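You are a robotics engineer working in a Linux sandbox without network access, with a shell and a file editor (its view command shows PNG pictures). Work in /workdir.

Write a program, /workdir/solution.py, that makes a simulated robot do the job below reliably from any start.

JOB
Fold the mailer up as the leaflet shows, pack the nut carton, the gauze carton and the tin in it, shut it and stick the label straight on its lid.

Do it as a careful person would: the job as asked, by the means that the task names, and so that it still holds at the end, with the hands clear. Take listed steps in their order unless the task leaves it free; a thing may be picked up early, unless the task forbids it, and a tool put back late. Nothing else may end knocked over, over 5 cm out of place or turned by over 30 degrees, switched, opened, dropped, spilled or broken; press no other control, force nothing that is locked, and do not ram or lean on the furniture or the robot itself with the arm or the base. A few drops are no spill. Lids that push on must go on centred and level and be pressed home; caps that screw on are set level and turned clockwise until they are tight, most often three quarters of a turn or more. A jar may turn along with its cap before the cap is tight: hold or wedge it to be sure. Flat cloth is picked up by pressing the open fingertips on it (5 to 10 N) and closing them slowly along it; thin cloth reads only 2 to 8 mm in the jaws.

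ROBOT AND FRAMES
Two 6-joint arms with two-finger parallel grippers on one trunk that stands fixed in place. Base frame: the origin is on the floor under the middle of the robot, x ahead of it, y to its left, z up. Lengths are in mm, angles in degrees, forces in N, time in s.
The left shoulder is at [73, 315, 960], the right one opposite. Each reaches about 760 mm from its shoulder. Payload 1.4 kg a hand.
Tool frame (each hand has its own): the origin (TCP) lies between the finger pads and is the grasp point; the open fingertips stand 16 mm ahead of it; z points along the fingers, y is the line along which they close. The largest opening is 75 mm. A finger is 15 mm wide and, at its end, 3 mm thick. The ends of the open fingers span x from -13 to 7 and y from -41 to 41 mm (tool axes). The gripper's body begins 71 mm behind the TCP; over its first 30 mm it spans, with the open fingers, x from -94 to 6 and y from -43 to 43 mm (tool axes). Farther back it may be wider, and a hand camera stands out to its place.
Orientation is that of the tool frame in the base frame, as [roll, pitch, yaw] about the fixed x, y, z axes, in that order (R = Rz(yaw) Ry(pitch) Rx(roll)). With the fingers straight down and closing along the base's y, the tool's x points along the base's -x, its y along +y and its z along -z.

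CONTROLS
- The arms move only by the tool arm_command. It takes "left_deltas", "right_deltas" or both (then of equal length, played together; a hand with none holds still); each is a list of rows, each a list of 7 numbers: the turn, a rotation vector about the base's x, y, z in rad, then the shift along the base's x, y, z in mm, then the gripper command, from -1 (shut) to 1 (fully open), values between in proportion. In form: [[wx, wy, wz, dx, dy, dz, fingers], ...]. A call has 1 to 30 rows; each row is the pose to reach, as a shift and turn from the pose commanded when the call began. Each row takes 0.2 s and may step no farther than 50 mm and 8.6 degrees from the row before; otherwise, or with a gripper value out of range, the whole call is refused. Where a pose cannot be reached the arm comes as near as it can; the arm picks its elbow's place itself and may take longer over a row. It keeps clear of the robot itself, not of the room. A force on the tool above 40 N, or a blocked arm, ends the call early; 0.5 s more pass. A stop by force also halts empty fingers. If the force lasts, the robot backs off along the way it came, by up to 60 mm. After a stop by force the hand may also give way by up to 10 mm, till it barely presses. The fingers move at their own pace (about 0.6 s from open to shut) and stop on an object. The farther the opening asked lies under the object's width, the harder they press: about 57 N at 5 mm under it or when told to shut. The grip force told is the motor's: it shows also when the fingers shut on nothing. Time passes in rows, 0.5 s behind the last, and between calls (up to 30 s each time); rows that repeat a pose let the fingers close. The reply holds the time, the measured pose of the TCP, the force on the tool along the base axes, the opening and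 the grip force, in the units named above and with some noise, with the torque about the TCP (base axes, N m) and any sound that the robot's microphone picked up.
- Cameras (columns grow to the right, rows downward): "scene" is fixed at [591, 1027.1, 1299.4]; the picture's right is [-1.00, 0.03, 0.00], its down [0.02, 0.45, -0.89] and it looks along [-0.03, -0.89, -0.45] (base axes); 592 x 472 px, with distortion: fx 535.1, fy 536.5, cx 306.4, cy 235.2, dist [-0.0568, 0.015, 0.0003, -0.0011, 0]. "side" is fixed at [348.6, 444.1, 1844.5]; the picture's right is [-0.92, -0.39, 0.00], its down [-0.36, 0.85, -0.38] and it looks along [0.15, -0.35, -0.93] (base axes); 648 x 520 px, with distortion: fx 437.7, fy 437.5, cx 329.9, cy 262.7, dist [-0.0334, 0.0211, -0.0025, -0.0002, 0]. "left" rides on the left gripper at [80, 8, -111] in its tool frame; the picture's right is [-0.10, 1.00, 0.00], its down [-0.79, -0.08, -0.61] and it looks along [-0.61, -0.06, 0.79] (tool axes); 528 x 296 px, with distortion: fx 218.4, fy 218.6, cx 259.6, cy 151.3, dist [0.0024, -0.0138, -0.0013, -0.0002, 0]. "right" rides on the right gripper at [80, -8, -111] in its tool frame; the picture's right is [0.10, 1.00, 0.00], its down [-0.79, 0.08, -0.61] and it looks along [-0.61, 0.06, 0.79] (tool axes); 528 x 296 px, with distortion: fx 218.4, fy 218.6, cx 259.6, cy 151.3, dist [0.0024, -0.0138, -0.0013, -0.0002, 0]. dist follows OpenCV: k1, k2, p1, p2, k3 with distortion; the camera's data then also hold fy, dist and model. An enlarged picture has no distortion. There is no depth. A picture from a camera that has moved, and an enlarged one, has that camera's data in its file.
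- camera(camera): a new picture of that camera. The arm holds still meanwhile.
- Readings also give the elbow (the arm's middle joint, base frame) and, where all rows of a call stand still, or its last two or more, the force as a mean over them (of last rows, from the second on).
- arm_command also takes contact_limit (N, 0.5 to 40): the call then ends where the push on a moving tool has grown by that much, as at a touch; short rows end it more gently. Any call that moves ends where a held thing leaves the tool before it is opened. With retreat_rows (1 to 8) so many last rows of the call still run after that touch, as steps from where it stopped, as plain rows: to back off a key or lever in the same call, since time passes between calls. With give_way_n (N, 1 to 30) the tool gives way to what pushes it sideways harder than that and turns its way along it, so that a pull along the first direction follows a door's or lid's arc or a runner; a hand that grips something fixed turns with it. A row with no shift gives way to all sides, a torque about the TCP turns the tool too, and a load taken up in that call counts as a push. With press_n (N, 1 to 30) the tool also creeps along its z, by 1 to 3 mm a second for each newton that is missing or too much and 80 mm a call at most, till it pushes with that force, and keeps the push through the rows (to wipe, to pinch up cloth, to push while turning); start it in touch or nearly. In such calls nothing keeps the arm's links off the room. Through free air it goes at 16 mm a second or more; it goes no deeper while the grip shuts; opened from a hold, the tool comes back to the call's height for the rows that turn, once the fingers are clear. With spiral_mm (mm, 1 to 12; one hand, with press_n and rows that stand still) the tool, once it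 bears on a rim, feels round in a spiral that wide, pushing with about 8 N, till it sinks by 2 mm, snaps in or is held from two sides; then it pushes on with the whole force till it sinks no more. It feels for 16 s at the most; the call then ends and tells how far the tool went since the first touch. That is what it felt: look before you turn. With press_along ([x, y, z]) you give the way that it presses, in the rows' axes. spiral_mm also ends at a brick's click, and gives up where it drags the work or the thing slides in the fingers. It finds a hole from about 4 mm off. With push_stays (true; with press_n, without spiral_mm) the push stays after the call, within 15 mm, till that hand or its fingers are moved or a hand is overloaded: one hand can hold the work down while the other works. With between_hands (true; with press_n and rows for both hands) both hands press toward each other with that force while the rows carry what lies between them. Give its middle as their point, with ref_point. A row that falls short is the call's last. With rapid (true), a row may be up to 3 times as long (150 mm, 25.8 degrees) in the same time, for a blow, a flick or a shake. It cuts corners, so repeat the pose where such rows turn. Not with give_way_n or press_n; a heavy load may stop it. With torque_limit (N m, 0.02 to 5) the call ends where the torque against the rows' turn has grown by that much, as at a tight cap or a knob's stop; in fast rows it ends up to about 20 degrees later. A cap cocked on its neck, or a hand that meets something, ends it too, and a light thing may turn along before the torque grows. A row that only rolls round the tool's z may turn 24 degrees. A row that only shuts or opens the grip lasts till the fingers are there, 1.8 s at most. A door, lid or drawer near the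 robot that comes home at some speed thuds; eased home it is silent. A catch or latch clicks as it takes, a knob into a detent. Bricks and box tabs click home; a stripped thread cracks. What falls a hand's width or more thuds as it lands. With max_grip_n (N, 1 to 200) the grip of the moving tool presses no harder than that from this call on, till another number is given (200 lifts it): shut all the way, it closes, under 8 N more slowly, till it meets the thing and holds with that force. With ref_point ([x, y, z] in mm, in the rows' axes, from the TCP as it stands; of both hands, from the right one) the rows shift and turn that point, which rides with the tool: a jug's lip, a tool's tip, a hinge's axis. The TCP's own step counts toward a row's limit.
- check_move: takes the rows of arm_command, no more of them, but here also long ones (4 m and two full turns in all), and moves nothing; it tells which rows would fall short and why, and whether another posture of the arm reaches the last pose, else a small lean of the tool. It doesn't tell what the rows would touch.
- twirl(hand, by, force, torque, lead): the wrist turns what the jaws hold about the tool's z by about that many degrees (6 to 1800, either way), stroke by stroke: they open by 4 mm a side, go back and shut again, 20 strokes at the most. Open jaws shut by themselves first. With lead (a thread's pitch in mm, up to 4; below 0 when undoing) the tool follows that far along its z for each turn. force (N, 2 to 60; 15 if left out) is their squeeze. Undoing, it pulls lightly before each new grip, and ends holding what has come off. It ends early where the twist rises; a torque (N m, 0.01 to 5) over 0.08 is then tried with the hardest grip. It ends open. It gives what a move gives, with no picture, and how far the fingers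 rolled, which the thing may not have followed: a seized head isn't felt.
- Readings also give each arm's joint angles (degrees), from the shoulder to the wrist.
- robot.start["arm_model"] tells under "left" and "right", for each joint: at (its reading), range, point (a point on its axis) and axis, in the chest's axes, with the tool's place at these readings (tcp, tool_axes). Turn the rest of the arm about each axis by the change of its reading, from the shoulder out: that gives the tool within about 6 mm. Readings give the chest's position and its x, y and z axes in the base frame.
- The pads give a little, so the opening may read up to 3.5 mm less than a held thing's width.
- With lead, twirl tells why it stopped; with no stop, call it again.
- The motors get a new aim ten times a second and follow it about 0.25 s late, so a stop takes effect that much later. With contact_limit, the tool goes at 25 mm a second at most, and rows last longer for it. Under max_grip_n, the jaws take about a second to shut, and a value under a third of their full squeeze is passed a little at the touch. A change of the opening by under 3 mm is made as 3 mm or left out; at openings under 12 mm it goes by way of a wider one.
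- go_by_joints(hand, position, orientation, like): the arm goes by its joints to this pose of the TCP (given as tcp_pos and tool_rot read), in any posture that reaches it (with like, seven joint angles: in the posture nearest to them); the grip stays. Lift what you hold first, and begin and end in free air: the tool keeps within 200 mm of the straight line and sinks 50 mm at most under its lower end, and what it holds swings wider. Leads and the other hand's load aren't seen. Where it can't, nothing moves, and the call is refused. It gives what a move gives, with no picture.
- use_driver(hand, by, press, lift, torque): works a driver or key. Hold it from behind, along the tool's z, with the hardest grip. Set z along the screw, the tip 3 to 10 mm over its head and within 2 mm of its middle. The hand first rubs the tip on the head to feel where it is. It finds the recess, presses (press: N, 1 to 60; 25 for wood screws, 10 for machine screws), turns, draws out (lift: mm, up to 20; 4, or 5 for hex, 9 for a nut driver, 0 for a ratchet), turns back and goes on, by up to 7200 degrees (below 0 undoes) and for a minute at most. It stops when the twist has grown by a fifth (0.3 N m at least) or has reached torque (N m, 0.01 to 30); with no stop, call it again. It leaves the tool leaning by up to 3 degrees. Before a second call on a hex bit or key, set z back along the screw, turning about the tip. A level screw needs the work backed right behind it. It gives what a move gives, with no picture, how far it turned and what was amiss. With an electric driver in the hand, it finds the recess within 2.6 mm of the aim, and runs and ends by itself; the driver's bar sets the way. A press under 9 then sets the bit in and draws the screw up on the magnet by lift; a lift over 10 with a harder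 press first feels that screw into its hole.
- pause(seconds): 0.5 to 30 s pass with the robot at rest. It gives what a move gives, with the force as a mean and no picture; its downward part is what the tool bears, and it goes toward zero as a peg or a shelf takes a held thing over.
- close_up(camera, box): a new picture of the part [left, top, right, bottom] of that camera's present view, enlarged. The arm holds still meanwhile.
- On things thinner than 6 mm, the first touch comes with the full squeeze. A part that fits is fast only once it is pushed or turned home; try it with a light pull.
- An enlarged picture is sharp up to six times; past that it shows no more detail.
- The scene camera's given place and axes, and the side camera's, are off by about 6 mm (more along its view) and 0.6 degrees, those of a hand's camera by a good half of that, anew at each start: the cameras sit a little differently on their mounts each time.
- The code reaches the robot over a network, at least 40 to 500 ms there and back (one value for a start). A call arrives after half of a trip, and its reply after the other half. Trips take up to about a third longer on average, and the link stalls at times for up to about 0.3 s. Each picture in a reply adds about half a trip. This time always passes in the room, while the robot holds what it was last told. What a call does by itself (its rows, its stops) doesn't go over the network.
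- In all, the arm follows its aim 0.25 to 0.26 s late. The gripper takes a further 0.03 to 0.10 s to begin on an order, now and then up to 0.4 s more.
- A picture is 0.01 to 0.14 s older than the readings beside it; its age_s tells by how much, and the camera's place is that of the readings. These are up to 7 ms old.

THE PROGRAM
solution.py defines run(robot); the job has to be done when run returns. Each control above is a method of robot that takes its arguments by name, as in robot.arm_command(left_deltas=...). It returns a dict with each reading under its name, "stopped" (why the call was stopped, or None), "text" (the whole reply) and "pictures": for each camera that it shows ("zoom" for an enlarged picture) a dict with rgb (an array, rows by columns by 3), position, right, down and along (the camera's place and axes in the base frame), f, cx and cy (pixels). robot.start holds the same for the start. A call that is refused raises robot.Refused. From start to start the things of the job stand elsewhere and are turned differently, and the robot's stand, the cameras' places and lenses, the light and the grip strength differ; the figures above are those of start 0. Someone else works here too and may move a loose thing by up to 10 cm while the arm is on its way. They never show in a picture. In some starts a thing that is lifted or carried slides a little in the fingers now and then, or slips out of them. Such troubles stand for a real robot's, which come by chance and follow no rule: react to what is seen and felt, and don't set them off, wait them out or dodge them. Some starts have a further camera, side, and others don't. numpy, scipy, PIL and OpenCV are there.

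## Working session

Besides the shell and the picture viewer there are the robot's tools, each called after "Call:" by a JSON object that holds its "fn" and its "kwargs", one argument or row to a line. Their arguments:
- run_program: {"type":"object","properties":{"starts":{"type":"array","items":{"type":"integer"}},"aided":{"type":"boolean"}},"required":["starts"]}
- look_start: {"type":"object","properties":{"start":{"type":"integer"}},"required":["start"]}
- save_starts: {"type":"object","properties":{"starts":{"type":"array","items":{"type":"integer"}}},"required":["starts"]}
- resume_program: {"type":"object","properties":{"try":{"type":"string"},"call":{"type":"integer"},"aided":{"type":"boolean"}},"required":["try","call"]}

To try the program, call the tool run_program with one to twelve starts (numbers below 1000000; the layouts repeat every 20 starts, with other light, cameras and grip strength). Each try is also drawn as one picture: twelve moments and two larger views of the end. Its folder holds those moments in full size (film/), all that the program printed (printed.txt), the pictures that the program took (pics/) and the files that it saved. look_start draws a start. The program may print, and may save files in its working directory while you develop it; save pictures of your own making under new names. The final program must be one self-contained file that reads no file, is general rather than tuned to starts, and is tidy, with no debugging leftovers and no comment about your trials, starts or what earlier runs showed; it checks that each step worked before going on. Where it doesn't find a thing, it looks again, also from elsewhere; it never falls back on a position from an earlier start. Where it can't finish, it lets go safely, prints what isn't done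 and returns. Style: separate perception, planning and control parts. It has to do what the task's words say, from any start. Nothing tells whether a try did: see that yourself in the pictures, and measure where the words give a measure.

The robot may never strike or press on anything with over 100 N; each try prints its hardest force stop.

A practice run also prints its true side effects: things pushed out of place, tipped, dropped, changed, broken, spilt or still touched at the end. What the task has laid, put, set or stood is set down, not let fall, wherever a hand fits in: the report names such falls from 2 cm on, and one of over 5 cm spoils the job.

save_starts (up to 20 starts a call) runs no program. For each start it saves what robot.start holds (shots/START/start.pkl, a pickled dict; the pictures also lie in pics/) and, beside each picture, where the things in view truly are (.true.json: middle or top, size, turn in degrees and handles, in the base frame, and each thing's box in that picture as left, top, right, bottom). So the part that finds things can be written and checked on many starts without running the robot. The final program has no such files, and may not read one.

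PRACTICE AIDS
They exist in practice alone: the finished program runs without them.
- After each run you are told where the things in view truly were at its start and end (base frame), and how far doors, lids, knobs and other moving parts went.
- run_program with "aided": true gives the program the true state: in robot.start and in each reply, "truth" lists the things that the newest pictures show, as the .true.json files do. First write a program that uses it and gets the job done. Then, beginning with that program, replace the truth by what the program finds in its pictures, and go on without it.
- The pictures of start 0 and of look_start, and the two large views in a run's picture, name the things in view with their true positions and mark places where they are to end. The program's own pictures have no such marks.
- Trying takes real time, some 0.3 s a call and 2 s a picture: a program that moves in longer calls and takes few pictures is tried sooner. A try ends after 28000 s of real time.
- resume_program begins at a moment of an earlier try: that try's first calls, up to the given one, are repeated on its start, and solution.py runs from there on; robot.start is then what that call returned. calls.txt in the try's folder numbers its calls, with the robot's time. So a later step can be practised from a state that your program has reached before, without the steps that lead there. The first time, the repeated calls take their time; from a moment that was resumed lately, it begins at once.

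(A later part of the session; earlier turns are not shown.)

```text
truly, at the start (base frame, mm): mailer middle [453.0, -60.0, 741.0], turned -71.0 degrees; nut carton middle [453.0, 258.0, 758.0], turned 80.0 degrees; mailer inside top [456.0, -59.0, 743.0], turned -71.0 degrees; gauze carton middle [379.0, 271.0, 758.0], turned 80.0 degrees; tin middle [302.0, 285.0, 758.0], turned 80.0 degrees; label middle [483.0, -370.0, 815.0], turned -104.0 degrees; order parts board middle [379.0, 271.0, 745.0], turned 80.0 degrees; mailer left inner wall middle [388.0, 130.0, 741.0], turned to 0.0 degrees (shut 90.0, open 0.0); mailer left wall top middle [400.0, 94.0, 741.0], turned to 0.0 degrees (shut 90.0, open 0.0); mailer left outer wall middle [413.0, 57.0, 741.0], turned to -0.0 degrees (shut 90.0, open 0.0); label feeder middle [523.0, -380.0, 777.0], turned -104.0 degrees; mailer left front ear middle [334.0, 15.0, 741.0], turned to -0.0 degrees (shut 90.0, open 0.0); mailer left back ear middle [501.0, 71.0, 741.0], turned to 0.0 degrees (shut 90.0, open 0.0); mailer right front ear middle [404.0, -192.0, 741.0], turned to -0.0 degrees (shut 90.0, open 0.0); mailer left lid wing middle [587.0, 94.0, 741.0], turned to 0.0 degrees (shut 90.0, open 0.0); mailer right inner wall middle [517.0, -251.0, 741.0], turned to 0.0 degrees (shut 90.0, open 0.0)
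truly, at the end (base frame, mm): mailer middle [407.0, 11.0, 741.0], turned -79.0 degrees; nut carton middle [400.0, 42.0, 751.0], turned -169.0 degrees; mailer inside top [411.0, 11.0, 743.0], turned -79.0 degrees; gauze carton middle [440.0, -11.0, 751.0], turned 101.0 degrees; tin middle [395.0, -22.0, 751.0], turned 39.0 degrees; label middle [409.0, -5.0, 812.0], turned -78.0 degrees; mailer lid middle [408.0, 11.0, 810.0], turned to 91.5 degrees (shut 90.0, open 0.0); mailer left wall top middle [391.0, 94.0, 812.0], turned to 93.8 degrees (shut 90.0, open 0.0); mailer left lid wing middle [394.0, 87.0, 784.0], turned to 89.2 degrees (shut 90.0, open 0.0); mailer left inner wall middle [391.0, 90.0, 777.0], turned to 85.6 degrees (shut 90.0, open 0.0); mailer left outer wall middle [390.0, 97.0, 777.0], turned to 89.6 degrees (shut 90.0, open 0.0); mailer right wall top middle [424.0, -73.0, 813.0], turned to 80.9 degrees (shut 90.0, open 0.0); mailer left front ear middle [361.0, 88.0, 776.0], turned to 89.5 degrees (shut 90.0, open 0.0); mailer left back ear middle [419.0, 100.0, 775.0], turned to 89.5 degrees (shut 90.0, open 0.0); mailer back wall middle [460.0, 21.0, 777.0], turned to 91.0 degrees (shut 90.0, open 0.0); mailer tuck flap middle [357.0, 1.0, 776.0], turned to 88.1 degrees (shut 90.0, open 0.0)
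truly, parts that move: mailer left inner wall turns from 90 (shut) to 0 (open) degrees: 0 at the start, -1.5 to 110.8 on the way, 85.6 at the end; mailer left wall top turns from 90 (shut) to 0 (open) degrees: 0 at the start, -0.3 to 98.3 on the way, 93.8 at the end; mailer left outer wall turns from 90 (shut) to 0 (open) degrees: -0 at the start, -0 to 90.3 on the way, 89.6 at the end; mailer left front ear turns from 90 (shut) to 0 (open) degrees: -0 at the start, -17.5 to 153.3 on the way, 89.5 at the end; mailer left back ear turns from 90 (shut) to 0 (open) degrees: 0 at the start, -1.3 to 149.1 on the way, 89.5 at the end; mailer right front ear turns from 90 (shut) to 0 (open) degrees: -0 at the start, -17.5 to 151.8 on the way, 89.5 at the end; mailer left lid wing turns from 90 (shut) to 0 (open) degrees: 0 at the start, 0 to 143.6 on the way, 89.2 at the end; mailer right inner wall turns from 90 (shut) to 0 (open) degrees: 0 at the start, -4.6 to 109.6 on the way, 98.5 at the end

start 67: the program ran to its end; ended at 1718 s after 727 calls; force stops 0; side effects: none; picture: runs/092_start67/film.png
truly, at the start (base frame, mm): mailer middle [482.0, 84.0, 741.0], turned -152.0 degrees; nut carton middle [422.0, 364.0, 758.0], turned -89.0 degrees; mailer inside top [484.0, 80.0, 743.0], turned -152.0 degrees; gauze carton middle [497.0, 365.0, 758.0], turned -89.0 degrees; tin middle [575.0, 366.0, 758.0], turned -89.0 degrees; label middle [471.0, -344.0, 815.0], turned -87.0 degrees; mailer right inner wall middle [305.0, -11.0, 741.0], turned to -0.0 degrees (shut 90.0, open 0.0); mailer right wall top middle [339.0, 7.0, 741.0], turned to -0.0 degrees (shut 90.0, open 0.0); mailer right outer wall middle [373.0, 26.0, 741.0],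 turned to -0.0 degrees (shut 90.0, open 0.0); mailer right back ear middle [428.0, -45.0, 741.0], turned to 0.0 degrees (shut 90.0, open 0.0); mailer right front ear middle [345.0, 110.0, 741.0], turned to -0.0 degrees (shut 90.0, open 0.0); mailer right lid wing middle [474.0, -121.0, 741.0], turned to 0.0 degrees (shut 90.0, open 0.0); mailer back wall middle [525.0, 5.0, 741.0], turned to -0.0 degrees (shut 90.0, open 0.0); mailer front wall middle [440.0, 163.0, 741.0], turned to 0.0 degrees (shut 90.0, open 0.0); mailer lid middle [566.0, -73.0, 741.0], turned to -0.0 degrees (shut 90.0, open 0.0); order parts board middle [497.0, 365.0, 745.0], turned -89.0 degrees
truly, at the end (base frame, mm): mailer middle [406.0, 4.0, 741.0], turned -77.0 degrees; nut carton middle [399.0, 33.0, 751.0], turned -167.0 degrees; mailer inside top [409.0, 5.0, 743.0], turned -77.0 degrees; gauze carton middle [440.0, -17.0, 751.0], turned -78.0 degrees; tin middle [394.0, -28.0, 751.0], turned -76.0 degrees; label middle [413.0, -15.0, 813.0], turned -78.0 degrees; mailer left wall top middle [386.0, 86.0, 813.0], turned to 80.1 degrees (shut 90.0, open 0.0); mailer lid middle [406.0, 4.0, 810.0], turned to 91.4 degrees (shut 90.0, open 0.0); mailer left lid wing middle [390.0, 79.0, 784.0], turned to 89.2 degrees (shut 90.0, open 0.0); mailer left inner wall middle [387.0, 83.0, 779.0], turned to 99.2 degrees (shut 90.0, open 0.0); mailer left outer wall middle [385.0, 90.0, 777.0], turned to 89.7 degrees (shut 90.0, open 0.0); mailer left front ear middle [356.0, 79.0, 776.0], turned to 89.5 degrees (shut 90.0, open 0.0); mailer left back ear middle [414.0, 93.0, 775.0], turned to 89.5 degrees (shut 90.0, open 0.0); mailer back wall middle [457.0, 16.0, 777.0], turned to 91.1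 degrees (shut 90.0, open 0.0); mailer right wall top middle [425.0, -79.0, 813.0], turned to 80.9 degrees (shut 90.0, open 0.0); mailer tuck flap middle [356.0, -8.0, 776.0], turned to 88.2 degrees (shut 90.0, open 0.0)
truly, parts that move: mailer right inner wall turns from 90 (shut) to 0 (open) degrees: -0 at the start, -3.3 to 105.4 on the way, 98.4 at the end; mailer right wall top turns from 90 (shut) to 0 (open) degrees: -0 at the start, -1.8 to 99 on the way, 80.9 at the end; mailer right outer wall turns from 90 (shut) to 0 (open) degrees: -0 at the start, -0 to 90.3 on the way, 89.7 at the end; mailer right back ear turns from 90 (shut) to 0 (open) degrees: 0 at the start, -5.3 to 147.7 on the way, 89.5 at the end; mailer right front ear turns from 90 (shut) to 0 (open) degrees: -0 at the start, -19.9 to 152.5 on the way, 89.5 at the end; mailer right lid wing turns from 90 (shut) to 0 (open) degrees: 0 at the start, 0 to 147.2 on the way, 89.2 at the end; mailer back wall turns from 90 (shut) to 0 (open) degrees: -0 at the start, -0 to 101 on the way, 91.1 at the end; mailer front wall turns from 90 (shut) to 0 (open) degrees: 0 at the start, -1.4 to 143.8 on the way, 89.3 at the end

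start 69: the program ran to its end; ended at 1301 s after 565 calls; force stops 0; side effects: none; picture: runs/092_start69/film.png
truly, at the start (base frame, mm): mailer middle [467.0, -21.0, 741.0], turned -86.0 degrees; nut carton middle [589.0, 273.0, 758.0], turned 78.0 degrees; mailer inside top [471.0, -20.0, 743.0], turned -86.0 degrees; gauze carton middle [516.0, 288.0, 758.0], turned 78.0 degrees; tin middle [440.0, 304.0, 758.0], turned 78.0 degrees; label middle [480.0, -454.0, 815.0], turned -62.0 degrees; label feeder middle [515.0, -435.0, 777.0], turned -62.0 degrees; mailer right inner wall middle [483.0, -221.0, 741.0], turned to 0.0 degrees (shut 90.0, open 0.0); order parts board middle [516.0, 288.0, 745.0], turned 78.0 degrees; mailer right front ear middle [388.0, -136.0, 741.0], turned to -0.0 degrees (shut 90.0, open 0.0); mailer right wall top middle [480.0, -183.0, 741.0], turned to 0.0 degrees (shut 90.0, open 0.0); mailer right outer wall middle [477.0, -144.0, 741.0], turned to -0.0 degrees (shut 90.0, open 0.0)
truly, at the end (base frame, mm): mailer middle [360.0, -23.0, 741.0], turned -94.0 degrees; nut carton middle [589.0, 272.0, 758.0], turned 78.0 degrees; mailer inside top [364.0, -23.0, 743.0], turned -94.0 degrees; gauze carton middle [388.0, -51.0, 751.0], turned 86.0 degrees; tin middle [338.0, -49.0, 751.0], turned 74.0 degrees; label middle [480.0, -454.0, 815.0], turned -62.0 degrees; mailer tuck flap middle [413.0, -27.0, 949.0], turned to 0.6 degrees (shut 90.0, open 0.0); mailer lid middle [414.0, -27.0, 865.0], turned to 1.3 degrees (shut 90.0, open 0.0); mailer right wall top middle [354.0, -108.0, 813.0], turned to 80.9 degrees (shut 90.0, open 0.0); mailer left wall top middle [367.0, 62.0, 813.0], turned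 to 84.6 degrees (shut 90.0, open 0.0); mailer right lid wing middle [407.0, -130.0, 864.0], turned to -0.1 degrees (shut 90.0, open 0.0); mailer front wall middle [306.0, -19.0, 777.0], turned to 89.4 degrees (shut 90.0, open 0.0); mailer left lid wing middle [422.0, 76.0, 864.0], turned to 0.0 degrees (shut 90.0, open 0.0); mailer right front ear middle [324.0, -106.0, 776.0], turned to 89.5 degrees (shut 90.0, open 0.0); mailer right inner wall middle [354.0, -104.0, 779.0], turned to 98.4 degrees (shut 90.0, open 0.0); mailer left front ear middle [336.0, 64.0, 776.0], turned to 89.5 degrees (shut 90.0, open 0.0)
truly, parts that move: mailer right inner wall turns from 90 (shut) to 0 (open) degrees: 0 at the start, -5.6 to 106.2 on the way, 98.4 at the end; mailer right front ear turns from 90 (shut) to 0 (open) degrees: -0 at the start, -26.5 to 147.9 on the way, 89.5 at the end; mailer right wall top turns from 90 (shut) to 0 (open) degrees: 0 at the start, -4.3 to 97.8 on the way, 80.9 at the end; mailer right outer wall turns from 90 (shut) to 0 (open) degrees: -0 at the start, -0 to 90.3 on the way, 89.7 at the end; mailer front wall turns from 90 (shut) to 0 (open) degrees: 0 at the start, 0 to 146.1 on the way, 89.4 at the end; mailer left front ear turns from 90 (shut) to 0 (open) degrees: -0 at the start, -26.5 to 160.3 on the way, 89.5 at the end; mailer left inner wall turns from 90 (shut) to 0 (open) degrees: 0 at the start, -3.8 to 109.7 on the way, 94.8 at the end; mailer left outer wall turns from 90 (shut) to 0 (open) degrees: -0 at the start, -0 to 90.3 on the way, 89.6 at the end
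EXC Failed('the nut carton is not packed (no clear pose for the left hand)') pack_items:2632 pack_item:2624 until:2412

start 70: the program ran to its end; ended at 1843 s after 761 calls; force stops 0; side effects: none; picture: runs/092_start70/film.png
truly, at the start (base frame, mm): mailer middle [449.0, 13.0, 741.0], turned -106.0 degrees; nut carton middle [471.0, 382.0, 758.0], turned 101.0 degrees; mailer inside top [453.0, 12.0, 743.0], turned -106.0 degrees; gauze carton middle [398.0, 367.0, 758.0], turned 101.0 degrees; tin middle [321.0, 352.0, 758.0], turned 101.0 degrees; label middle [483.0, -355.0, 815.0], turned -129.0 degrees; label feeder middle [514.0, -380.0, 777.0], turned -129.0 degrees; mailer right inner wall middle [392.0, -180.0, 741.0], turned to 0.0 degrees (shut 90.0, open 0.0); mailer right wall top middle [403.0, -143.0, 741.0], turned to 0.0 degrees (shut 90.0, open 0.0); order parts board middle [398.0, 367.0, 745.0], turned 101.0 degrees; mailer right outer wall middle [414.0, -106.0, 741.0], turned to -0.0 degrees (shut 90.0, open 0.0); mailer right front ear middle [333.0, -66.0, 741.0], turned to -0.0 degrees (shut 90.0, open 0.0); mailer right back ear middle [502.0, -116.0, 741.0], turned to 0.0 degrees (shut 90.0, open 0.0)
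truly, at the end (base frame, mm): mailer middle [400.0, -3.0, 741.0], turned -84.0 degrees; nut carton middle [397.0, 29.0, 751.0], turned 7.0 degrees; mailer inside top [404.0, -3.0, 743.0], turned -84.0 degrees; gauze carton middle [432.0, -22.0, 751.0], turned 96.0 degrees; label middle [403.0, -20.0, 812.0], turned -84.0 degrees; mailer left wall top middle [391.0, 82.0, 813.0], turned to 80.4 degrees (shut 90.0, open 0.0); mailer lid middle [400.0, -3.0, 810.0], turned to 91.5 degrees (shut 90.0, open 0.0); mailer left lid wing middle [394.0, 74.0, 784.0], turned to 89.2 degrees (shut 90.0, open 0.0); mailer left inner wall middle [392.0, 78.0, 779.0], turned to 99.0 degrees (shut 90.0, open 0.0); mailer left outer wall middle [391.0, 85.0, 777.0], turned to 89.7 degrees (shut 90.0, open 0.0); mailer left front ear middle [361.0, 79.0, 776.0], turned to 89.5 degrees (shut 90.0, open 0.0); mailer left back ear middle [421.0, 85.0, 775.0], turned to 89.5 degrees (shut 90.0, open 0.0); mailer back wall middle [453.0, 2.0, 777.0], turned to 91.0 degrees (shut 90.0, open 0.0); mailer tuck flap middle [348.0, -8.0, 776.0], turned to 88.1 degrees (shut 90.0, open 0.0); mailer front wall middle [345.0, -8.0, 777.0], turned to 89.3 degrees (shut 90.0, open 0.0); mailer right wall top middle [408.0, -88.0, 812.0], turned to 92.1 degrees (shut 90.0, open 0.0)
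truly, parts that move: mailer right inner wall turns from 90 (shut) to 0 (open) degrees: 0 at the start, -2 to 110.3 on the way, 87.3 at the end; mailer right wall top turns from 90 (shut) to 0 (open) degrees: 0 at the start, -0.7 to 98.1 on the way, 92.1 at the end; mailer right outer wall turns from 90 (shut) to 0 (open) degrees: -0 at the start, -0 to 90.3 on the way, 89.6 at the end; mailer right front ear turns from 90 (shut) to 0 (open) degrees: -0 at the start, -25.1 to 154 on the way, 89.5 at the end; mailer right back ear turns from 90 (shut) to 0 (open) degrees: 0 at the start, -5.1 to 156.1 on the way, 89.5 at the end; mailer front wall turns from 90 (shut) to 0 (open) degrees: 0 at the start, 0 to 145.7 on the way, 89.3 at the end; mailer left front ear turns from 90 (shut) to 0 (open) degrees: -0 at the start, -25.1 to 156.3 on the way, 89.5 at the end; mailer left inner wall turns from 90 (shut) to 0 (open) degrees: 0 at the start, -1.7 to 111 on the way, 99 at the end

start 72: the program ran to its end; ended at 1738 s after 755 calls; force stops 0; side effects: none; picture: runs/092_start72/film.png
truly, at the start (base frame, mm): mailer middle [471.0, -101.0, 741.0], turned -122.0 degrees; nut carton middle [611.0, 220.0, 758.0], turned 42.0 degrees; mailer inside top [474.0, -103.0, 743.0], turned -122.0 degrees; gauze carton middle [561.0, 276.0, 758.0], turned 42.0 degrees; tin middle [509.0, 334.0, 758.0], turned 42.0 degrees; label middle [538.0, -447.0, 815.0], turned -94.0 degrees; mailer right inner wall middle [364.0, -271.0, 741.0], turned to 0.0 degrees (shut 90.0, open 0.0); mailer right wall top middle [384.0, -239.0, 741.0], turned to 0.0 degrees (shut 90.0, open 0.0); mailer right outer wall middle [405.0, -206.0, 741.0], turned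 to -0.0 degrees (shut 90.0, open 0.0); label feeder middle [578.0, -449.0, 777.0], turned -94.0 degrees; mailer right back ear middle [487.0, -240.0, 741.0], turned to 0.0 degrees (shut 90.0, open 0.0); mailer right front ear middle [338.0, -146.0, 741.0], turned to -0.0 degrees (shut 90.0, open 0.0); mailer right lid wing middle [566.0, -282.0, 741.0], turned to 0.0 degrees (shut 90.0, open 0.0); order parts board middle [561.0, 276.0, 745.0], turned 42.0 degrees
truly, at the end (base frame, mm): mailer middle [401.0, 15.0, 741.0], turned -78.0 degrees; nut carton middle [393.0, 47.0, 751.0], turned 13.0 degrees; mailer inside top [404.0, 15.0, 743.0], turned -78.0 degrees; gauze carton middle [432.0, -6.0, 751.0], turned 101.0 degrees; tin middle [387.0, -17.0, 751.0], turned 54.0 degrees; label middle [404.0, -3.0, 812.0], turned -78.0 degrees; mailer left wall top middle [383.0, 98.0, 813.0], turned to 83.7 degrees (shut 90.0, open 0.0); mailer lid middle [401.0, 15.0, 810.0], turned to 91.5 degrees (shut 90.0, open 0.0); mailer left lid wing middle [386.0, 91.0, 784.0], turned to 89.2 degrees (shut 90.0, open 0.0); mailer left inner wall middle [384.0, 94.0, 778.0], turned to 95.7 degrees (shut 90.0, open 0.0); mailer left outer wall middle [382.0, 101.0, 777.0], turned to 89.6 degrees (shut 90.0, open 0.0); mailer left front ear middle [353.0, 91.0, 776.0], turned to 89.5 degrees (shut 90.0, open 0.0); mailer left back ear middle [411.0, 104.0, 775.0], turned to 89.5 degrees (shut 90.0, open 0.0); mailer tuck flap middle [350.0, 4.0, 776.0], turned to 88.2 degrees (shut 90.0, open 0.0); mailer front wall middle [347.0, 3.0, 777.0], turned to 89.3 degrees (shut 90.0, open 0.0); mailer back wall middle [453.0, 26.0, 777.0], turned to 91.1 degrees (shut 90.0, open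 0.0)
truly, parts that move: mailer right inner wall turns from 90 (shut) to 0 (open) degrees: 0 at the start, -3.9 to 99.2 on the way, 87.8 at the end; mailer right wall top turns from 90 (shut) to 0 (open) degrees: 0 at the start, -2.4 to 99.4 on the way, 91.6 at the end; mailer right outer wall turns from 90 (shut) to 0 (open) degrees: -0 at the start, -0 to 90.3 on the way, 89.6 at the end; mailer right back ear turns from 90 (shut) to 0 (open) degrees: 0 at the start, -4.7 to 145.9 on the way, 89.5 at the end; mailer right front ear turns from 90 (shut) to 0 (open) degrees: -0 at the start, -24.4 to 150.9 on the way, 89.5 at the end; mailer right lid wing turns from 90 (shut) to 0 (open) degrees: 0 at the start, -0.1 to 146.9 on the way, 89.2 at the end; mailer front wall turns from 90 (shut) to 0 (open) degrees: 0 at the start, -0.2 to 145.4 on the way, 89.3 at the end; mailer left front ear turns from 90 (shut) to 0 (open) degrees: -0 at the start, -24.4 to 153.1 on the way, 89.5 at the end

start 73: the program ran to its end; ended at 1932 s after 734 calls; force stops 0; side effects: none; picture: runs/092_start73/film.png
truly, at the start (base frame, mm): mailer middle [458.0, 24.0, 741.0], turned -61.0 degrees; nut carton middle [506.0, 436.0, 758.0], turned 112.0 degrees; mailer inside top [462.0, 26.0, 743.0], turned -61.0 degrees; gauze carton middle [436.0, 408.0, 758.0], turned 112.0 degrees; tin middle [364.0, 379.0, 758.0], turned 112.0 degrees; label middle [426.0, -348.0, 815.0], turned -91.0 degrees; label feeder middle [466.0, -349.0, 777.0], turned -91.0 degrees; order parts board middle [436.0, 408.0, 745.0], turned 112.0 degrees; mailer right front ear middle [433.0, -114.0, 741.0], turned to -0.0 degrees (shut 90.0, open 0.0); mailer right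 inner wall middle [555.0, -152.0, 741.0], turned to 0.0 degrees (shut 90.0, open 0.0); mailer right wall top middle [536.0, -119.0, 741.0], turned to 0.0 degrees (shut 90.0, open 0.0); mailer right outer wall middle [518.0, -85.0, 741.0], turned to -0.0 degrees (shut 90.0, open 0.0); mailer front wall middle [380.0, -19.0, 741.0], turned to 0.0 degrees (shut 90.0, open 0.0); mailer left inner wall middle [361.0, 200.0, 741.0], turned to 0.0 degrees (shut 90.0, open 0.0)
truly, at the end (base frame, mm): mailer middle [397.0, 5.0, 741.0], turned -80.0 degrees; nut carton middle [392.0, 35.0, 751.0], turned 11.0 degrees; mailer inside top [401.0, 6.0, 743.0], turned -80.0 degrees; gauze carton middle [429.0, -17.0, 751.0], turned 101.0 degrees; tin middle [383.0, -27.0, 751.0], turned 123.0 degrees; label middle [400.0, -12.0, 812.0], turned -78.0 degrees; mailer lid middle [398.0, 5.0, 810.0], turned to 91.5 degrees (shut 90.0, open 0.0); mailer left wall top middle [382.0, 89.0, 813.0], turned to 80.2 degrees (shut 90.0, open 0.0); mailer left lid wing middle [385.0, 81.0, 784.0], turned to 89.2 degrees (shut 90.0, open 0.0); mailer left inner wall middle [383.0, 85.0, 779.0], turned to 99.1 degrees (shut 90.0, open 0.0); mailer left outer wall middle [381.0, 92.0, 777.0], turned to 89.7 degrees (shut 90.0, open 0.0); mailer right wall top middle [413.0, -79.0, 813.0], turned to 80.4 degrees (shut 90.0, open 0.0); mailer left front ear middle [352.0, 83.0, 776.0], turned to 89.5 degrees (shut 90.0, open 0.0); mailer left back ear middle [411.0, 94.0, 775.0], turned to 89.5 degrees (shut 90.0, open 0.0); mailer back wall middle [450.0, 14.0, 777.0], turned to 91.1 degrees (shut 90.0, open 0.0); mailer tuck flap middle [347.0, -5.0, 776.0], turned to 88.2 degrees (shut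 90.0, open 0.0)
truly, parts that move: mailer right front ear turns from 90 (shut) to 0 (open) degrees: -0 at the start, -12.6 to 155.8 on the way, 89.5 at the end; mailer right inner wall turns from 90 (shut) to 0 (open) degrees: 0 at the start, -3.8 to 110.1 on the way, 99 at the end; mailer right wall top turns from 90 (shut) to 0 (open) degrees: 0 at the start, -2.9 to 99.1 on the way, 80.4 at the end; mailer right outer wall turns from 90 (shut) to 0 (open) degrees: -0 at the start, -0 to 90.4 on the way, 89.7 at the end; mailer front wall turns from 90 (shut) to 0 (open) degrees: 0 at the start, 0 to 141.2 on the way, 89.3 at the end; mailer left inner wall turns from 90 (shut) to 0 (open) degrees: 0 at the start, -3.5 to 110 on the way, 99.1 at the end; mailer left front ear turns from 90 (shut) to 0 (open) degrees: -0 at the start, -12.6 to 153.9 on the way, 89.5 at the end; mailer left wall top turns from 90 (shut) to 0 (open) degrees: 0 at the start, -2.2 to 94.7 on the way, 80.2 at the end

start 74: the program ran to its end; ended at 1821 s after 759 calls; force stops 0; side effects: none; picture: runs/092_start74/film.png
truly, at the start (base frame, mm): mailer middle [462.0, -72.0, 741.0], turned -140.0 degrees; nut carton middle [371.0, 340.0, 758.0], turned -70.0 degrees; mailer inside top [465.0, -75.0, 743.0], turned -140.0 degrees; gauze carton middle [441.0, 366.0, 758.0], turned -70.0 degrees; tin middle [514.0, 393.0, 758.0], turned -70.0 degrees; label middle [442.0, -372.0, 815.0], turned -105.0 degrees; mailer right front ear middle [322.0, -75.0, 741.0], turned to -0.0 degrees (shut 90.0, open 0.0); mailer right outer wall middle [367.0, -152.0, 741.0], turned to -0.0 degrees (shut 90.0, open 0.0); mailer right wall top middle [338.0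, -177.0, 741.0], turned to 0.0 degrees (shut 90.0, open 0.0); mailer right inner wall middle [308.0, -201.0, 741.0], turned to 0.0 degrees (shut 90.0, open 0.0); mailer front wall middle [405.0, -4.0, 741.0], turned to 0.0 degrees (shut 90.0, open 0.0); mailer right back ear middle [436.0, -209.0, 741.0], turned to 0.0 degrees (shut 90.0, open 0.0); mailer back wall middle [520.0, -141.0, 741.0], turned to -0.0 degrees (shut 90.0, open 0.0); mailer right lid wing middle [497.0, -274.0, 741.0], turned to 0.0 degrees (shut 90.0, open 0.0); order parts board middle [441.0, 366.0, 745.0], turned -70.0 degrees; mailer left front ear middle [489.0, 66.0, 741.0], turned to -0.0 degrees (shut 90.0, open 0.0)
truly, at the end (base frame, mm): mailer middle [403.0, 1.0, 741.0], turned -79.0 degrees; nut carton middle [396.0, 33.0, 751.0], turned 12.0 degrees; mailer inside top [407.0, 2.0, 743.0], turned -79.0 degrees; gauze carton middle [437.0, -19.0, 751.0], turned -78.0 degrees; tin middle [388.0, -30.0, 751.0], turned -57.0 degrees; label middle [405.0, -16.0, 812.0], turned -78.0 degrees; mailer lid middle [403.0, 1.0, 810.0], turned to 91.5 degrees (shut 90.0, open 0.0); mailer left wall top middle [386.0, 85.0, 813.0], turned to 87.1 degrees (shut 90.0, open 0.0); mailer left lid wing middle [389.0, 78.0, 784.0], turned to 89.2 degrees (shut 90.0, open 0.0); mailer front wall middle [349.0, -9.0, 777.0], turned to 89.3 degrees (shut 90.0, open 0.0); mailer tuck flap middle [352.0, -9.0, 776.0], turned to 88.2 degrees (shut 90.0, open 0.0); mailer right wall top middle [420.0, -82.0, 813.0], turned to 84.7 degrees (shut 90.0, open 0.0); mailer left inner wall middle [387.0, 81.0, 778.0], turned to 92.3 degrees (shut 90.0, open 0.0); mailer left front ear middle [356.0, 79.0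, 776.0], turned to 89.5 degrees (shut 90.0, open 0.0); mailer left outer wall middle [385.0, 88.0, 777.0], turned to 89.6 degrees (shut 90.0, open 0.0); mailer back wall middle [455.0, 12.0, 777.0], turned to 91.1 degrees (shut 90.0, open 0.0)
truly, parts that move: mailer right front ear turns from 90 (shut) to 0 (open) degrees: -0 at the start, -25.9 to 156.1 on the way, 89.5 at the end; mailer right outer wall turns from 90 (shut) to 0 (open) degrees: -0 at the start, -0 to 90.3 on the way, 89.6 at the end; mailer right wall top turns from 90 (shut) to 0 (open) degrees: 0 at the start, -2.5 to 98.6 on the way, 84.7 at the end; mailer right inner wall turns from 90 (shut) to 0 (open) degrees: 0 at the start, -3.9 to 108.5 on the way, 94.7 at the end; mailer front wall turns from 90 (shut) to 0 (open) degrees: 0 at the start, -0.6 to 145.9 on the way, 89.3 at the end; mailer right back ear turns from 90 (shut) to 0 (open) degrees: 0 at the start, -4.3 to 155.9 on the way, 89.5 at the end; mailer back wall turns from 90 (shut) to 0 (open) degrees: -0 at the start, -0 to 91.1 on the way, 91.1 at the end; mailer right lid wing turns from 90 (shut) to 0 (open) degrees: 0 at the start, 0 to 148.1 on the way, 89.2 at the end

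start 75: the program ran to its end; ended at 1017 s after 403 calls; force stops 1, the hardest at 66 N; side effects: parcel lid is still touched; parcel flap is still touched; parcel right dust is still touched; picture: runs/092_start75/film.png
truly, at the start (base frame, mm): mailer middle [458.0, 84.0, 741.0], turned -129.0 degrees; nut carton middle [396.0, 379.0, 758.0], turned -70.0 degrees; mailer inside top [461.0, 81.0, 743.0], turned -129.0 degrees; gauze carton middle [467.0, 404.0, 758.0], turned -70.0 degrees; tin middle [540.0, 431.0, 758.0], turned -70.0 degrees; label middle [460.0, -288.0, 815.0], turned -68.0 degrees; mailer right inner wall middle [330.0, -72.0, 741.0], turned to 0.0 degrees (shut 90.0, open 0.0); mailer right wall top middle [355.0, -42.0, 741.0], turned to 0.0 degrees (shut 90.0, open 0.0); mailer right front ear middle [321.0, 56.0, 741.0], turned to -0.0 degrees (shut 90.0, open 0.0); mailer right outer wall middle [379.0, -12.0, 741.0], turned to -0.0 degrees (shut 90.0, open 0.0); mailer right back ear middle [457.0, -56.0, 741.0], turned to 0.0 degrees (shut 90.0, open 0.0); mailer front wall middle [389.0, 140.0, 741.0], turned to 0.0 degrees (shut 90.0, open 0.0); mailer back wall middle [527.0, 27.0, 741.0], turned to -0.0 degrees (shut 90.0, open 0.0); mailer right lid wing middle [529.0, -108.0, 741.0], turned to 0.0 degrees (shut 90.0, open 0.0); mailer left front ear middle [459.0, 224.0, 741.0], turned to -0.0 degrees (shut 90.0, open 0.0); label feeder middle [498.0, -273.0, 777.0], turned -68.0 degrees
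truly, at the end (base frame, mm): mailer middle [370.0, 21.0, 742.0], turned -91.0 degrees; nut carton middle [396.0, 379.0, 758.0], turned -70.0 degrees; mailer inside top [374.0, 21.0, 743.0], turned -91.0 degrees; gauze carton middle [467.0, 404.0, 758.0], turned -70.0 degrees; tin middle [540.0, 431.0, 758.0], turned -70.0 degrees; label middle [460.0, -288.0, 815.0], turned -68.0 degrees; mailer right lid wing middle [431.0, -84.0, 864.0], turned to 0.6 degrees (shut 90.0, open 0.0); mailer tuck flap middle [432.0, 20.0, 949.0], turned to 0.4 degrees (shut 90.0, open 0.0); mailer lid middle [433.0, 20.0, 864.0], turned to 7.0 degrees (shut 90.0, open 0.0); mailer right back ear middle [427.0, -89.0, 775.0], turned to -1.1 degrees (shut 90.0, open 0.0); mailer back wall middle [428.0, 20.0, 777.0], turned to 83.1 degrees (shut 90.0, open 0.0); mailer left lid wing middle [434.0, 123.0, 864.0], turned to 0.0 degrees (shut 90.0, open 0.0); mailer right outer wall middle [368.0, -103.0, 742.0], turned to 0.2 degrees (shut 90.0, open 0.0); mailer right front ear middle [306.0, -87.0, 775.0], turned to -12.6 degrees (shut 90.0, open 0.0); mailer front wall middle [313.0, 21.0, 777.0], turned to 84.4 degrees (shut 90.0, open 0.0); mailer right wall top middle [368.0, -142.0, 742.0], turned to 1.1 degrees (shut 90.0, open 0.0)
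truly, parts that move: mailer right inner wall turns from 90 (shut) to 0 (open) degrees: 0 at the start, -0.1 to 1.4 on the way, 1.2 at the end; mailer right wall top turns from 90 (shut) to 0 (open) degrees: 0 at the start, -0.2 to 3.1 on the way, 1.1 at the end; mailer right front ear turns from 90 (shut) to 0 (open) degrees: -0 at the start, -27.5 to -0 on the way, -12.6 at the end; mailer right outer wall turns from 90 (shut) to 0 (open) degrees: -0 at the start, -0 to 2.7 on the way, 0.2 at the end; mailer right back ear turns from 90 (shut) to 0 (open) degrees: 0 at the start, -4.9 to 0.7 on the way, -1.1 at the end; mailer front wall turns from 90 (shut) to 0 (open) degrees: 0 at the start, -0.7 to 146.5 on the way, 84.4 at the end; mailer back wall turns from 90 (shut) to 0 (open) degrees: -0 at the start, -0 to 89.6 on the way, 83.1 at the end; mailer right lid wing turns from 90 (shut) to 0 (open) degrees: 0 at the start, 0 to 0.7 on the way, 0.6 at the end
EXC Failed('the side wall does not click home (stopped in row 2 (left hand): the force on the tool passed its limit at 66 N (the readings are from after the stop); the commanded pose is now the measured one)') build_left_side:2605 build_side:2601 until:2412

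start 79: the program ran to its end; ended at 1913 s after 806 calls; force stops 0; side effects: none; picture: runs/092_start79/film.png
truly, at the start (base frame, mm): mailer middle [398.0, 65.0, 741.0], turned -92.0 degrees; nut carton middle [451.0, 369.0, 758.0], turned 88.0 degrees; mailer inside top [402.0, 65.0, 743.0], turned -92.0 degrees; gauze carton middle [376.0, 371.0, 758.0], turned 88.0 degrees; tin middle [298.0, 374.0, 758.0], turned 88.0 degrees; label middle [437.0, -221.0, 815.0], turned -116.0 degrees; mailer right front ear middle [306.0, -41.0, 741.0], turned to -0.0 degrees (shut 90.0, open 0.0); mailer front wall middle [308.0, 68.0, 741.0], turned to 0.0 degrees (shut 90.0, open 0.0); mailer right outer wall middle [394.0, -59.0, 741.0], turned to -0.0 degrees (shut 90.0, open 0.0); mailer right wall top middle [392.0, -98.0, 741.0], turned to 0.0 degrees (shut 90.0, open 0.0); mailer left inner wall middle [404.0, 266.0, 741.0], turned to 0.0 degrees (shut 90.0, open 0.0); order parts board middle [376.0, 371.0, 745.0], turned 88.0 degrees; mailer left wall top middle [403.0, 228.0, 741.0], turned to 0.0 degrees (shut 90.0, open 0.0); mailer left front ear middle [313.0, 177.0, 741.0], turned to -0.0 degrees (shut 90.0, open 0.0); mailer right inner wall middle [391.0, -136.0, 741.0], turned to 0.0 degrees (shut 90.0, open 0.0); mailer left outer wall middle [402.0, 189.0, 741.0], turned to -0.0 degrees (shut 90.0, open 0.0)
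truly, at the end (base frame, mm): mailer middle [402.0, 5.0, 741.0], turned -78.0 degrees; nut carton middle [397.0, 36.0, 751.0], turned 12.0 degrees; mailer inside top [406.0, 6.0, 743.0], turned -78.0 degrees; gauze carton middle [437.0, -17.0, 751.0], turned 102.0 degrees; tin middle [392.0, -25.0, 751.0], turned 40.0 degrees; label middle [407.0, -11.0, 812.0], turned -78.0 degrees; mailer lid middle [402.0, 5.0, 810.0], turned to 91.4 degrees (shut 90.0, open 0.0); mailer left wall top middle [385.0, 88.0, 813.0], turned to 89.1 degrees (shut 90.0, open 0.0); mailer left lid wing middle [388.0, 81.0, 784.0], turned to 89.2 degrees (shut 90.0, open 0.0); mailer left inner wall middle [385.0, 84.0, 778.0], turned to 90.3 degrees (shut 90.0, open 0.0); mailer left outer wall middle [384.0, 91.0, 777.0], turned to 89.6 degrees (shut 90.0, open 0.0); mailer left front ear middle [355.0, 82.0, 776.0], turned to 89.5 degrees (shut 90.0, open 0.0); mailer left back ear middle [413.0, 94.0, 775.0], turned to 89.5 degrees (shut 90.0, open 0.0); mailer back wall middle [454.0, 16.0, 777.0], turned to 91.1 degrees (shut 90.0, open 0.0); mailer right wall top middle [419.0, -79.0, 813.0], turned to 82.5 degrees (shut 90.0, open 0.0); mailer tuck flap middle [352.0, -6.0, 776.0], turned to 88.2 degrees (shut 90.0, open 0.0)
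truly, parts that move: mailer right front ear turns from 90 (shut) to 0 (open) degrees: -0 at the start, -27.9 to 146.3 on the way, 89.5 at the end; mailer front wall turns from 90 (shut) to 0 (open) degrees: 0 at the start, 0 to 146.8 on the way, 89.3 at the end; mailer right outer wall turns from 90 (shut) to 0 (open) degrees: -0 at the start, -0 to 90.3 on the way, 89.7 at the end; mailer right wall top turns from 90 (shut) to 0 (open) degrees: 0 at the start, -3.8 to 99.3 on the way, 82.5 at the end; mailer left inner wall turns from 90 (shut) to 0 (open) degrees: 0 at the start, -0.6 to 111 on the way, 90.3 at the end; mailer left wall top turns from 90 (shut) to 0 (open) degrees: 0 at the start, 0 to 98.6 on the way, 89.1 at the end; mailer left front ear turns from 90 (shut) to 0 (open) degrees: -0 at the start, -27.9 to 161.5 on the way, 89.5 at the end; mailer right inner wall turns from 90 (shut) to 0 (open) degrees: 0 at the start, -5.3 to 103.3 on the way, 96.9 at the end
```

```bash
cd /workdir; cp -r src tools/src_092; ./lg.sh 092_start69 '== pack_items' | head -60
```

```text
== pack_items 1710s cpu 67s
   located gauze carton [-4.5  0.3  0. ] 0
   seen [-0.5 -5.   0. ] 0.45
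grip 51.2 l[-322.2 116.1 12.3] e[1.3 0.5 1.2] F[-0. -0. 2.] M[2. -7. 1.] -0 0
grip 51.2 l[20.1 10.6 90.5] e[2.9 2.4 6. ] F[-0. -1. 1.] M[2. -7. 1.] -0 0 lid=1
grip 51.2 l[26.7 16.5 5. ] e[0.3 1.5 1.5] F[-3. -2. 1.] M[2. -7. 1.] -0 0
look24 fit 0.58 1s [367. -22. -94.] | [ 1. -3.] -1
   shows gauze carton (array([27., 30.]), -2) 0.99
   located tin [-4.7 -3.9  0. ] 12
   seen [0.5 0.5 0. ] 0.72
grip 47.2 l[-329.2 59.5 12. ] e[-0.2 -0.7 1.5] F[-0. 0. 4.] M[2. -6. 1.] -0 0
grip 47.2 l[-21.6 -15.6 91.8] e[1.6 2.6 4.7] F[-3. -3. -0.] M[2. -6. 1.] -0 0
grip 47.2 l[28.2 -16.8 4.5] e[0.8 0.8 2. ] F[-5. -2. 1.] M[2. -7. 1.] -0 0
look25 fit 0.58 1s [367. -22. -94.] | [ 2. -3.] -1
   shows tin (array([ 30.5, -16.5]), 0) 0.74
   located nut carton [2.  3.6 0. ] 0
   FAILED no clear pose for the left hand
look26 fit 0.59 1s [367. -22. -94.] | [ 2. -3.] -1
   located nut carton [0.9 4.3 0. ] 1
   FAILED no clear pose for the left hand
look27 fit 0.59 1s [367. -22. -94.] | [ 2. -3.] -1
   located nut carton [1.9 4.6 0. ] 0
   FAILED no clear pose for the left hand
look28 fit 0.59 1s [367. -22. -94.] | [ 2. -3.] -1
   located nut carton [0.7 6.3 0. ] 0
   FAILED no clear pose for the right hand
look29 fit 0.59 1s [367. -21. -94.] | [ 2. -3.] -1
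   located nut carton [1.7 4.1 0. ] 1
   FAILED no clear pose for the left hand
look30 fit 0.59 1s [367. -22. -94.] | [ 2. -3.] -1
   shows nut carton False 0.04
   shows nut carton False 0.15
EXC Failed('the nut carton is not packed (no clear pose for the left hand)') pack_items:2632 pack_item:2624 until:2412
```

```bash
cd /workdir && ./lg.sh 092_start75 '== build_left' | head -100
```

```text
== build_left_side 712s cpu 43s
grip 2.2 r[61.7 79.5 149.4] e[-1. 1.6 2.1] F[1. -0. 1.] M[-8. 7. 2.] 1 0 lid=0 beR=-1 B=79
look8 fit 0.63 0s [375.  26. -96.] B=89 | [-1.  2.] 1
peak l[-61.1 37.9 32.6] e[0.1 -3.2 -0.7] F[-1. -3. 2.] M[-8. 8. 2.] 1 0
look9 fit 0.63 1s [376.  26. -96.] beL=100 | [-1.  2.] 0
look10 fit 0.59 3s [375.  25. -97.] B=80 beL=96 | [-1.  2.] 1
grip 2.2 r[42.4 -56. 39.4] e[-0.8 0. -0.6] F[-2. 2. -0.] M[-8. 6. 2.] 1 0 B=79 beL=94
carried r[42.9 -37.3 44.3] e[-0. -2.4 0.4] F[2. -3. 0.] M[-15. 19. 4.] 9 3 F=85
set r[43.5 -39.9 37.2] e[-0.6 0.2 1.5] F[-1. -0. 14.] M[-14. 18. 2.] 9 0 F=88 B=77
look11 fit 0.58 0s [385.  30. -89.] feL=-16 | [-1.  2.] 0
peak l[-91.4 -45.5 31.2] e[30.2 11.5 0.4] F[-11. -4. 9.] M[0. 16. 2.] -3 0
look12 fit 0.58 1s [393.  23. -92.] feL=55 | [-2.  2.] 0 ERR feL=55/51
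peak l[-58.7 -36. 31.6] e[-1.1 0.2 0.3] F[-0. -3. 1.] M[-9. 8. 2.] 2 0 feL=153
look13 fit 0.56 1s [392.  24. -91.] feL=92 | [-1.  2.] 0
lifted r[52.6 -60.6 75.3] e[-3. -0.1 2.2] F[-3. 4. -2.] M[-5. 0. 37.] 2 14 F=79 oR=2 feL=91 tR=3
under l[-193.6 -16.3 55.4] e[1.1 -1.3 -0.5] F[-1. -1. -2.] M[-5. 1. 38.] 2 14 iL=2 tL=2 oL=5
look14 fit 0.48 4s [372.  14. -90.] beL=94 oL=93 tL=89 iL=97 | [-1.  3.] 0 ERR iL=97/1 ERR tL=89/1 ERR oL=93/43
grip 2.2 r[61.1 92.5 148.5] e[-0.4 -0.3 0.6] F[1. -5. -0.] M[-7. 9. 2.] 1 0
look15 fit 0.51 3s [372.  15. -91.] B=88 | [-2.  3.] 0
roll l[-82.5 10.9 22.8] e[-2.3 -0.6 1.2] F[-1. -3. 1.] M[-6. 9. 2.] 1 0 oL=43 B=88 F=87
pinch 8.4 0.3 l[-76. 21. 41.2] e[-8.8 -10.8 -11.2] F[1. 1. -2.] M[-6. 9. 2.] 1 0 beL=104
palm 0 8.4 0.1 l[-85.2 2.5 6.3] e[0.4 7.8 7.2] F[1. -0. 3.] M[-6. 9. 1.] 1 0 feL=89 oL=32 beL=88
palm 0 8.4 0.9 l[-85.6 2.9 4.6] e[0.8 7.4 4.9] F[-1. -4. 11.] M[-6. 9. 1.] 1 0 oL=28
palm 0 8.4 0.1 l[-84.3 9.2 5. ] e[-0.5 1.1 1.5] F[-1. 0. 17.] M[-6. 9. 1.] 1 0 F=92
palm 0 8.4 0.6 l[-84.5 8.1 4.3] e[-0.3 2.2 -0.3] F[-3. -1. 22.] M[-6. 9. 1.] 1 0
palm 0 8.4 0.4 l[-84.6 7.2 3.7] e[-0.2 3. -1.7] F[-3. -0. 25.] M[-6. 9. 1.] 1 0
palm 0 8.6 1.1 l[-86.5 4.3 -0.7] e[1.7 6. 0.7] F[-3. -1. 27.] M[-6. 9. 1.] 1 0
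palm 0 8.9 1.6 l[-86.4 4.4 -0.8] e[1.6 5.9 -1.2] F[-5. -4. 30.] M[-6. 9. 1.] 1 0 oL=22
look16 fit 0.52 2s [372.  14. -91.] tL=77 iL=100 | [-2.  3.] 1
roll l[-83.4 10. 22.7] e[-1.4 0.3 1.3] F[-1. -3. 1.] M[-7. 9. 2.] 1 0 oL=32 F=87
pinch 10.1 0.4 l[-77.2 20.6 40.5] e[-7.6 -10.3 -10.5] F[0. -0. -2.] M[-7. 9. 2.] 1 0 beL=100
palm 0 10.1 0.5 l[-77.5 23.7 22.3] e[-7.3 -13.4 -8.9] F[-0. 0. 8.] M[-7. 9. 1.] 1 0 beL=97 F=92
palm 0 10.1 0.2 l[-77.1 25.4 18.7] e[-7.7 -15.1 -9.2] F[-0. 1. 12.] M[-7. 9. 1.] 1 0 lid=3 B=86
palm 0 10.1 0.8 l[-76.8 25.5 15.9] e[-8. -15.2 -9.5] F[-1. 1. 15.] M[-7. 9. 1.] 1 0 beL=99 feL=90 lid=5
palm 0 10.1 0.2 l[-81.5 16.1 4.7] e[-3.3 -5.8 -0.7] F[-0. 3. 16.] M[-7. 9. 1.] 1 0 beL=94
palm 0 9.8 0.1 l[-84.1 15. 3.5] e[-0.7 -4.7 -1.5] F[-1. 3. 19.] M[-7. 9. 1.] 1 0
palm 0 10.1 0.0 l[-84.6 14.3 2.5] e[-0.2 -4.1 -2.5] F[-2. 1. 24.] M[-7. 9. 1.] 1 0
palm 0 10.1 0.1 l[-85.9 12.3 -1.1] e[1.1 -2. -0.9] F[-1. 2. 26.] M[-7. 9. 1.] 1 0
look17 fit 0.49 2s [372.  14. -91.] F=84 feL=87 beL=101 tL=82 | [-2.  2.] 1
roll l[-83.4 10.1 22.9] e[-1.4 0.2 1.1] F[-2. -2. 2.] M[-7. 9. 2.] 1 0 feL=88 lid=3 F=84
pinch 10.1 0.2 l[-76.8 20.2 40.5] e[-8. -9.9 -10.5] F[0. -0. -2.] M[-7. 9. 2.] 1 0 beL=101
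palm 0 10.1 0.1 l[-77.6 23.4 21.6] e[-7.2 -13.2 -8.1] F[0. 2. 7.] M[-7. 8. 1.] 1 0 beL=96 F=92
palm 0 10.1 0.6 l[-77.6 25.7 19. ] e[-7.2 -15.5 -9.5] F[-1. 2. 12.] M[-7. 8. 1.] 1 0 feL=90
palm 0 10.1 0.0 l[-78.3 26.1 16. ] e[-6.5 -15.8 -9.6] F[-2. 2. 16.] M[-7. 8. 1.] 1 0 beL=98
palm 0 10.1 0.6 l[-78. 27.1 13.8] e[-6.8 -16.8 -9.9] F[-3. 2. 18.] M[-7. 8. 1.] 1 0 lid=6 B=84
palm 0 10.1 0.3 l[-79. 26.6 11.4] e[-5.8 -16.3 -9.5] F[-3. 2. 20.] M[-7. 8. 1.] 1 0 beL=100
palm 0 10.1 0.6 l[-79.1 27.3 9.5] e[-5.7 -17. -9.5] F[-3. 2. 22.] M[-7. 8. 1.] 1 0 lid=8 B=82
   ! stopped in row 2 (left hand): the force on the tool passed its limit at 66 N (the readings are from after the stop)
   FAILED stopped in row 2 (left hand): the force on the tool passed its limit at 66 N (the readings are from after the stop); the commanded pose is now the measured one
look18 fit 0.49 4s [368.  14. -92.] F=87 B=80 lid=1 beL=93 | [-2.  2.] 0 ERR iL=103/1 ERR tL=82/1 ERR oL=93/32
grip 2.4 r[60.9 81.1 150.8] e[-0.2 -0.5 0.8] F[1. -0. 2.] M[-7. 9. 2.] 2 0 lid=1 B=79 F=86
look19 fit 0.51 2s [367.  14. -92.] B=89 | [-2.  2.] 0
roll l[-84. 9. 22.3] e[-0.8 1.3 1.7] F[-2. -2. 2.] M[-7. 9. 2.] 2 0 beL=94 feL=88 B=90
pinch 10.1 0.0 l[-77.5 20.4 41. ] e[-7.3 -10.1 -11. ] F[0. -0. -2.] M[-7. 9. 2.] 2 0 beL=99
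palm 0 10.1 0.7 l[-78. 23.3 23. ] e[-6.8 -13. -9.5] F[-1. 0. 9.] M[-7. 8. 1.] 2 0 beL=95 lid=3 B=87 F=92
palm 0 10.1 0.4 l[-78.1 25. 19.5] e[-6.7 -14.7 -10. ] F[-2. 1. 13.] M[-7. 8. 1.] 2 0 lid=5 B=86
palm 0 10.1 0.2 l[-78.3 25.8 16.8] e[-6.5 -15.5 -10.4] F[-2. 1. 16.] M[-7. 8. 1.] 2 0 feL=89
palm 0 10.1 0.5 l[-78.7 26.8 14.4] e[-6.1 -16.5 -10.5] F[-2. 1. 18.] M[-7. 8. 1.] 1 0 beL=97 lid=8 B=84
palm 0 10.1 1.0 l[-79.8 26. 12.3] e[-5. -15.7 -10.3] F[-3. 1. 21.] M[-7. 8. 1.] 1 0
palm 0 10.1 0.4 l[-79.4 26. 10. ] e[-5.4 -15.7 -10. ] F[-3. 1. 23.] M[-7. 8. 1.] 1 0
palm 0 10.1 0.7 l[-80.8 25.2 6.4] e[-4. -14.9 -8.4] F[-2. 2. 23.] M[-7. 8. 1.] 1 0 beL=99 lid=10 B=82
look20 fit 0.50 2s [361.  14. -92.] B=83 lid=7 beL=103 | [-2.  2.] 1
EXC Failed('the side wall does not click home (stopped in row 2 (left hand): the force on the tool passed its limit at 66 N (the readings are from after the stop); the co
```

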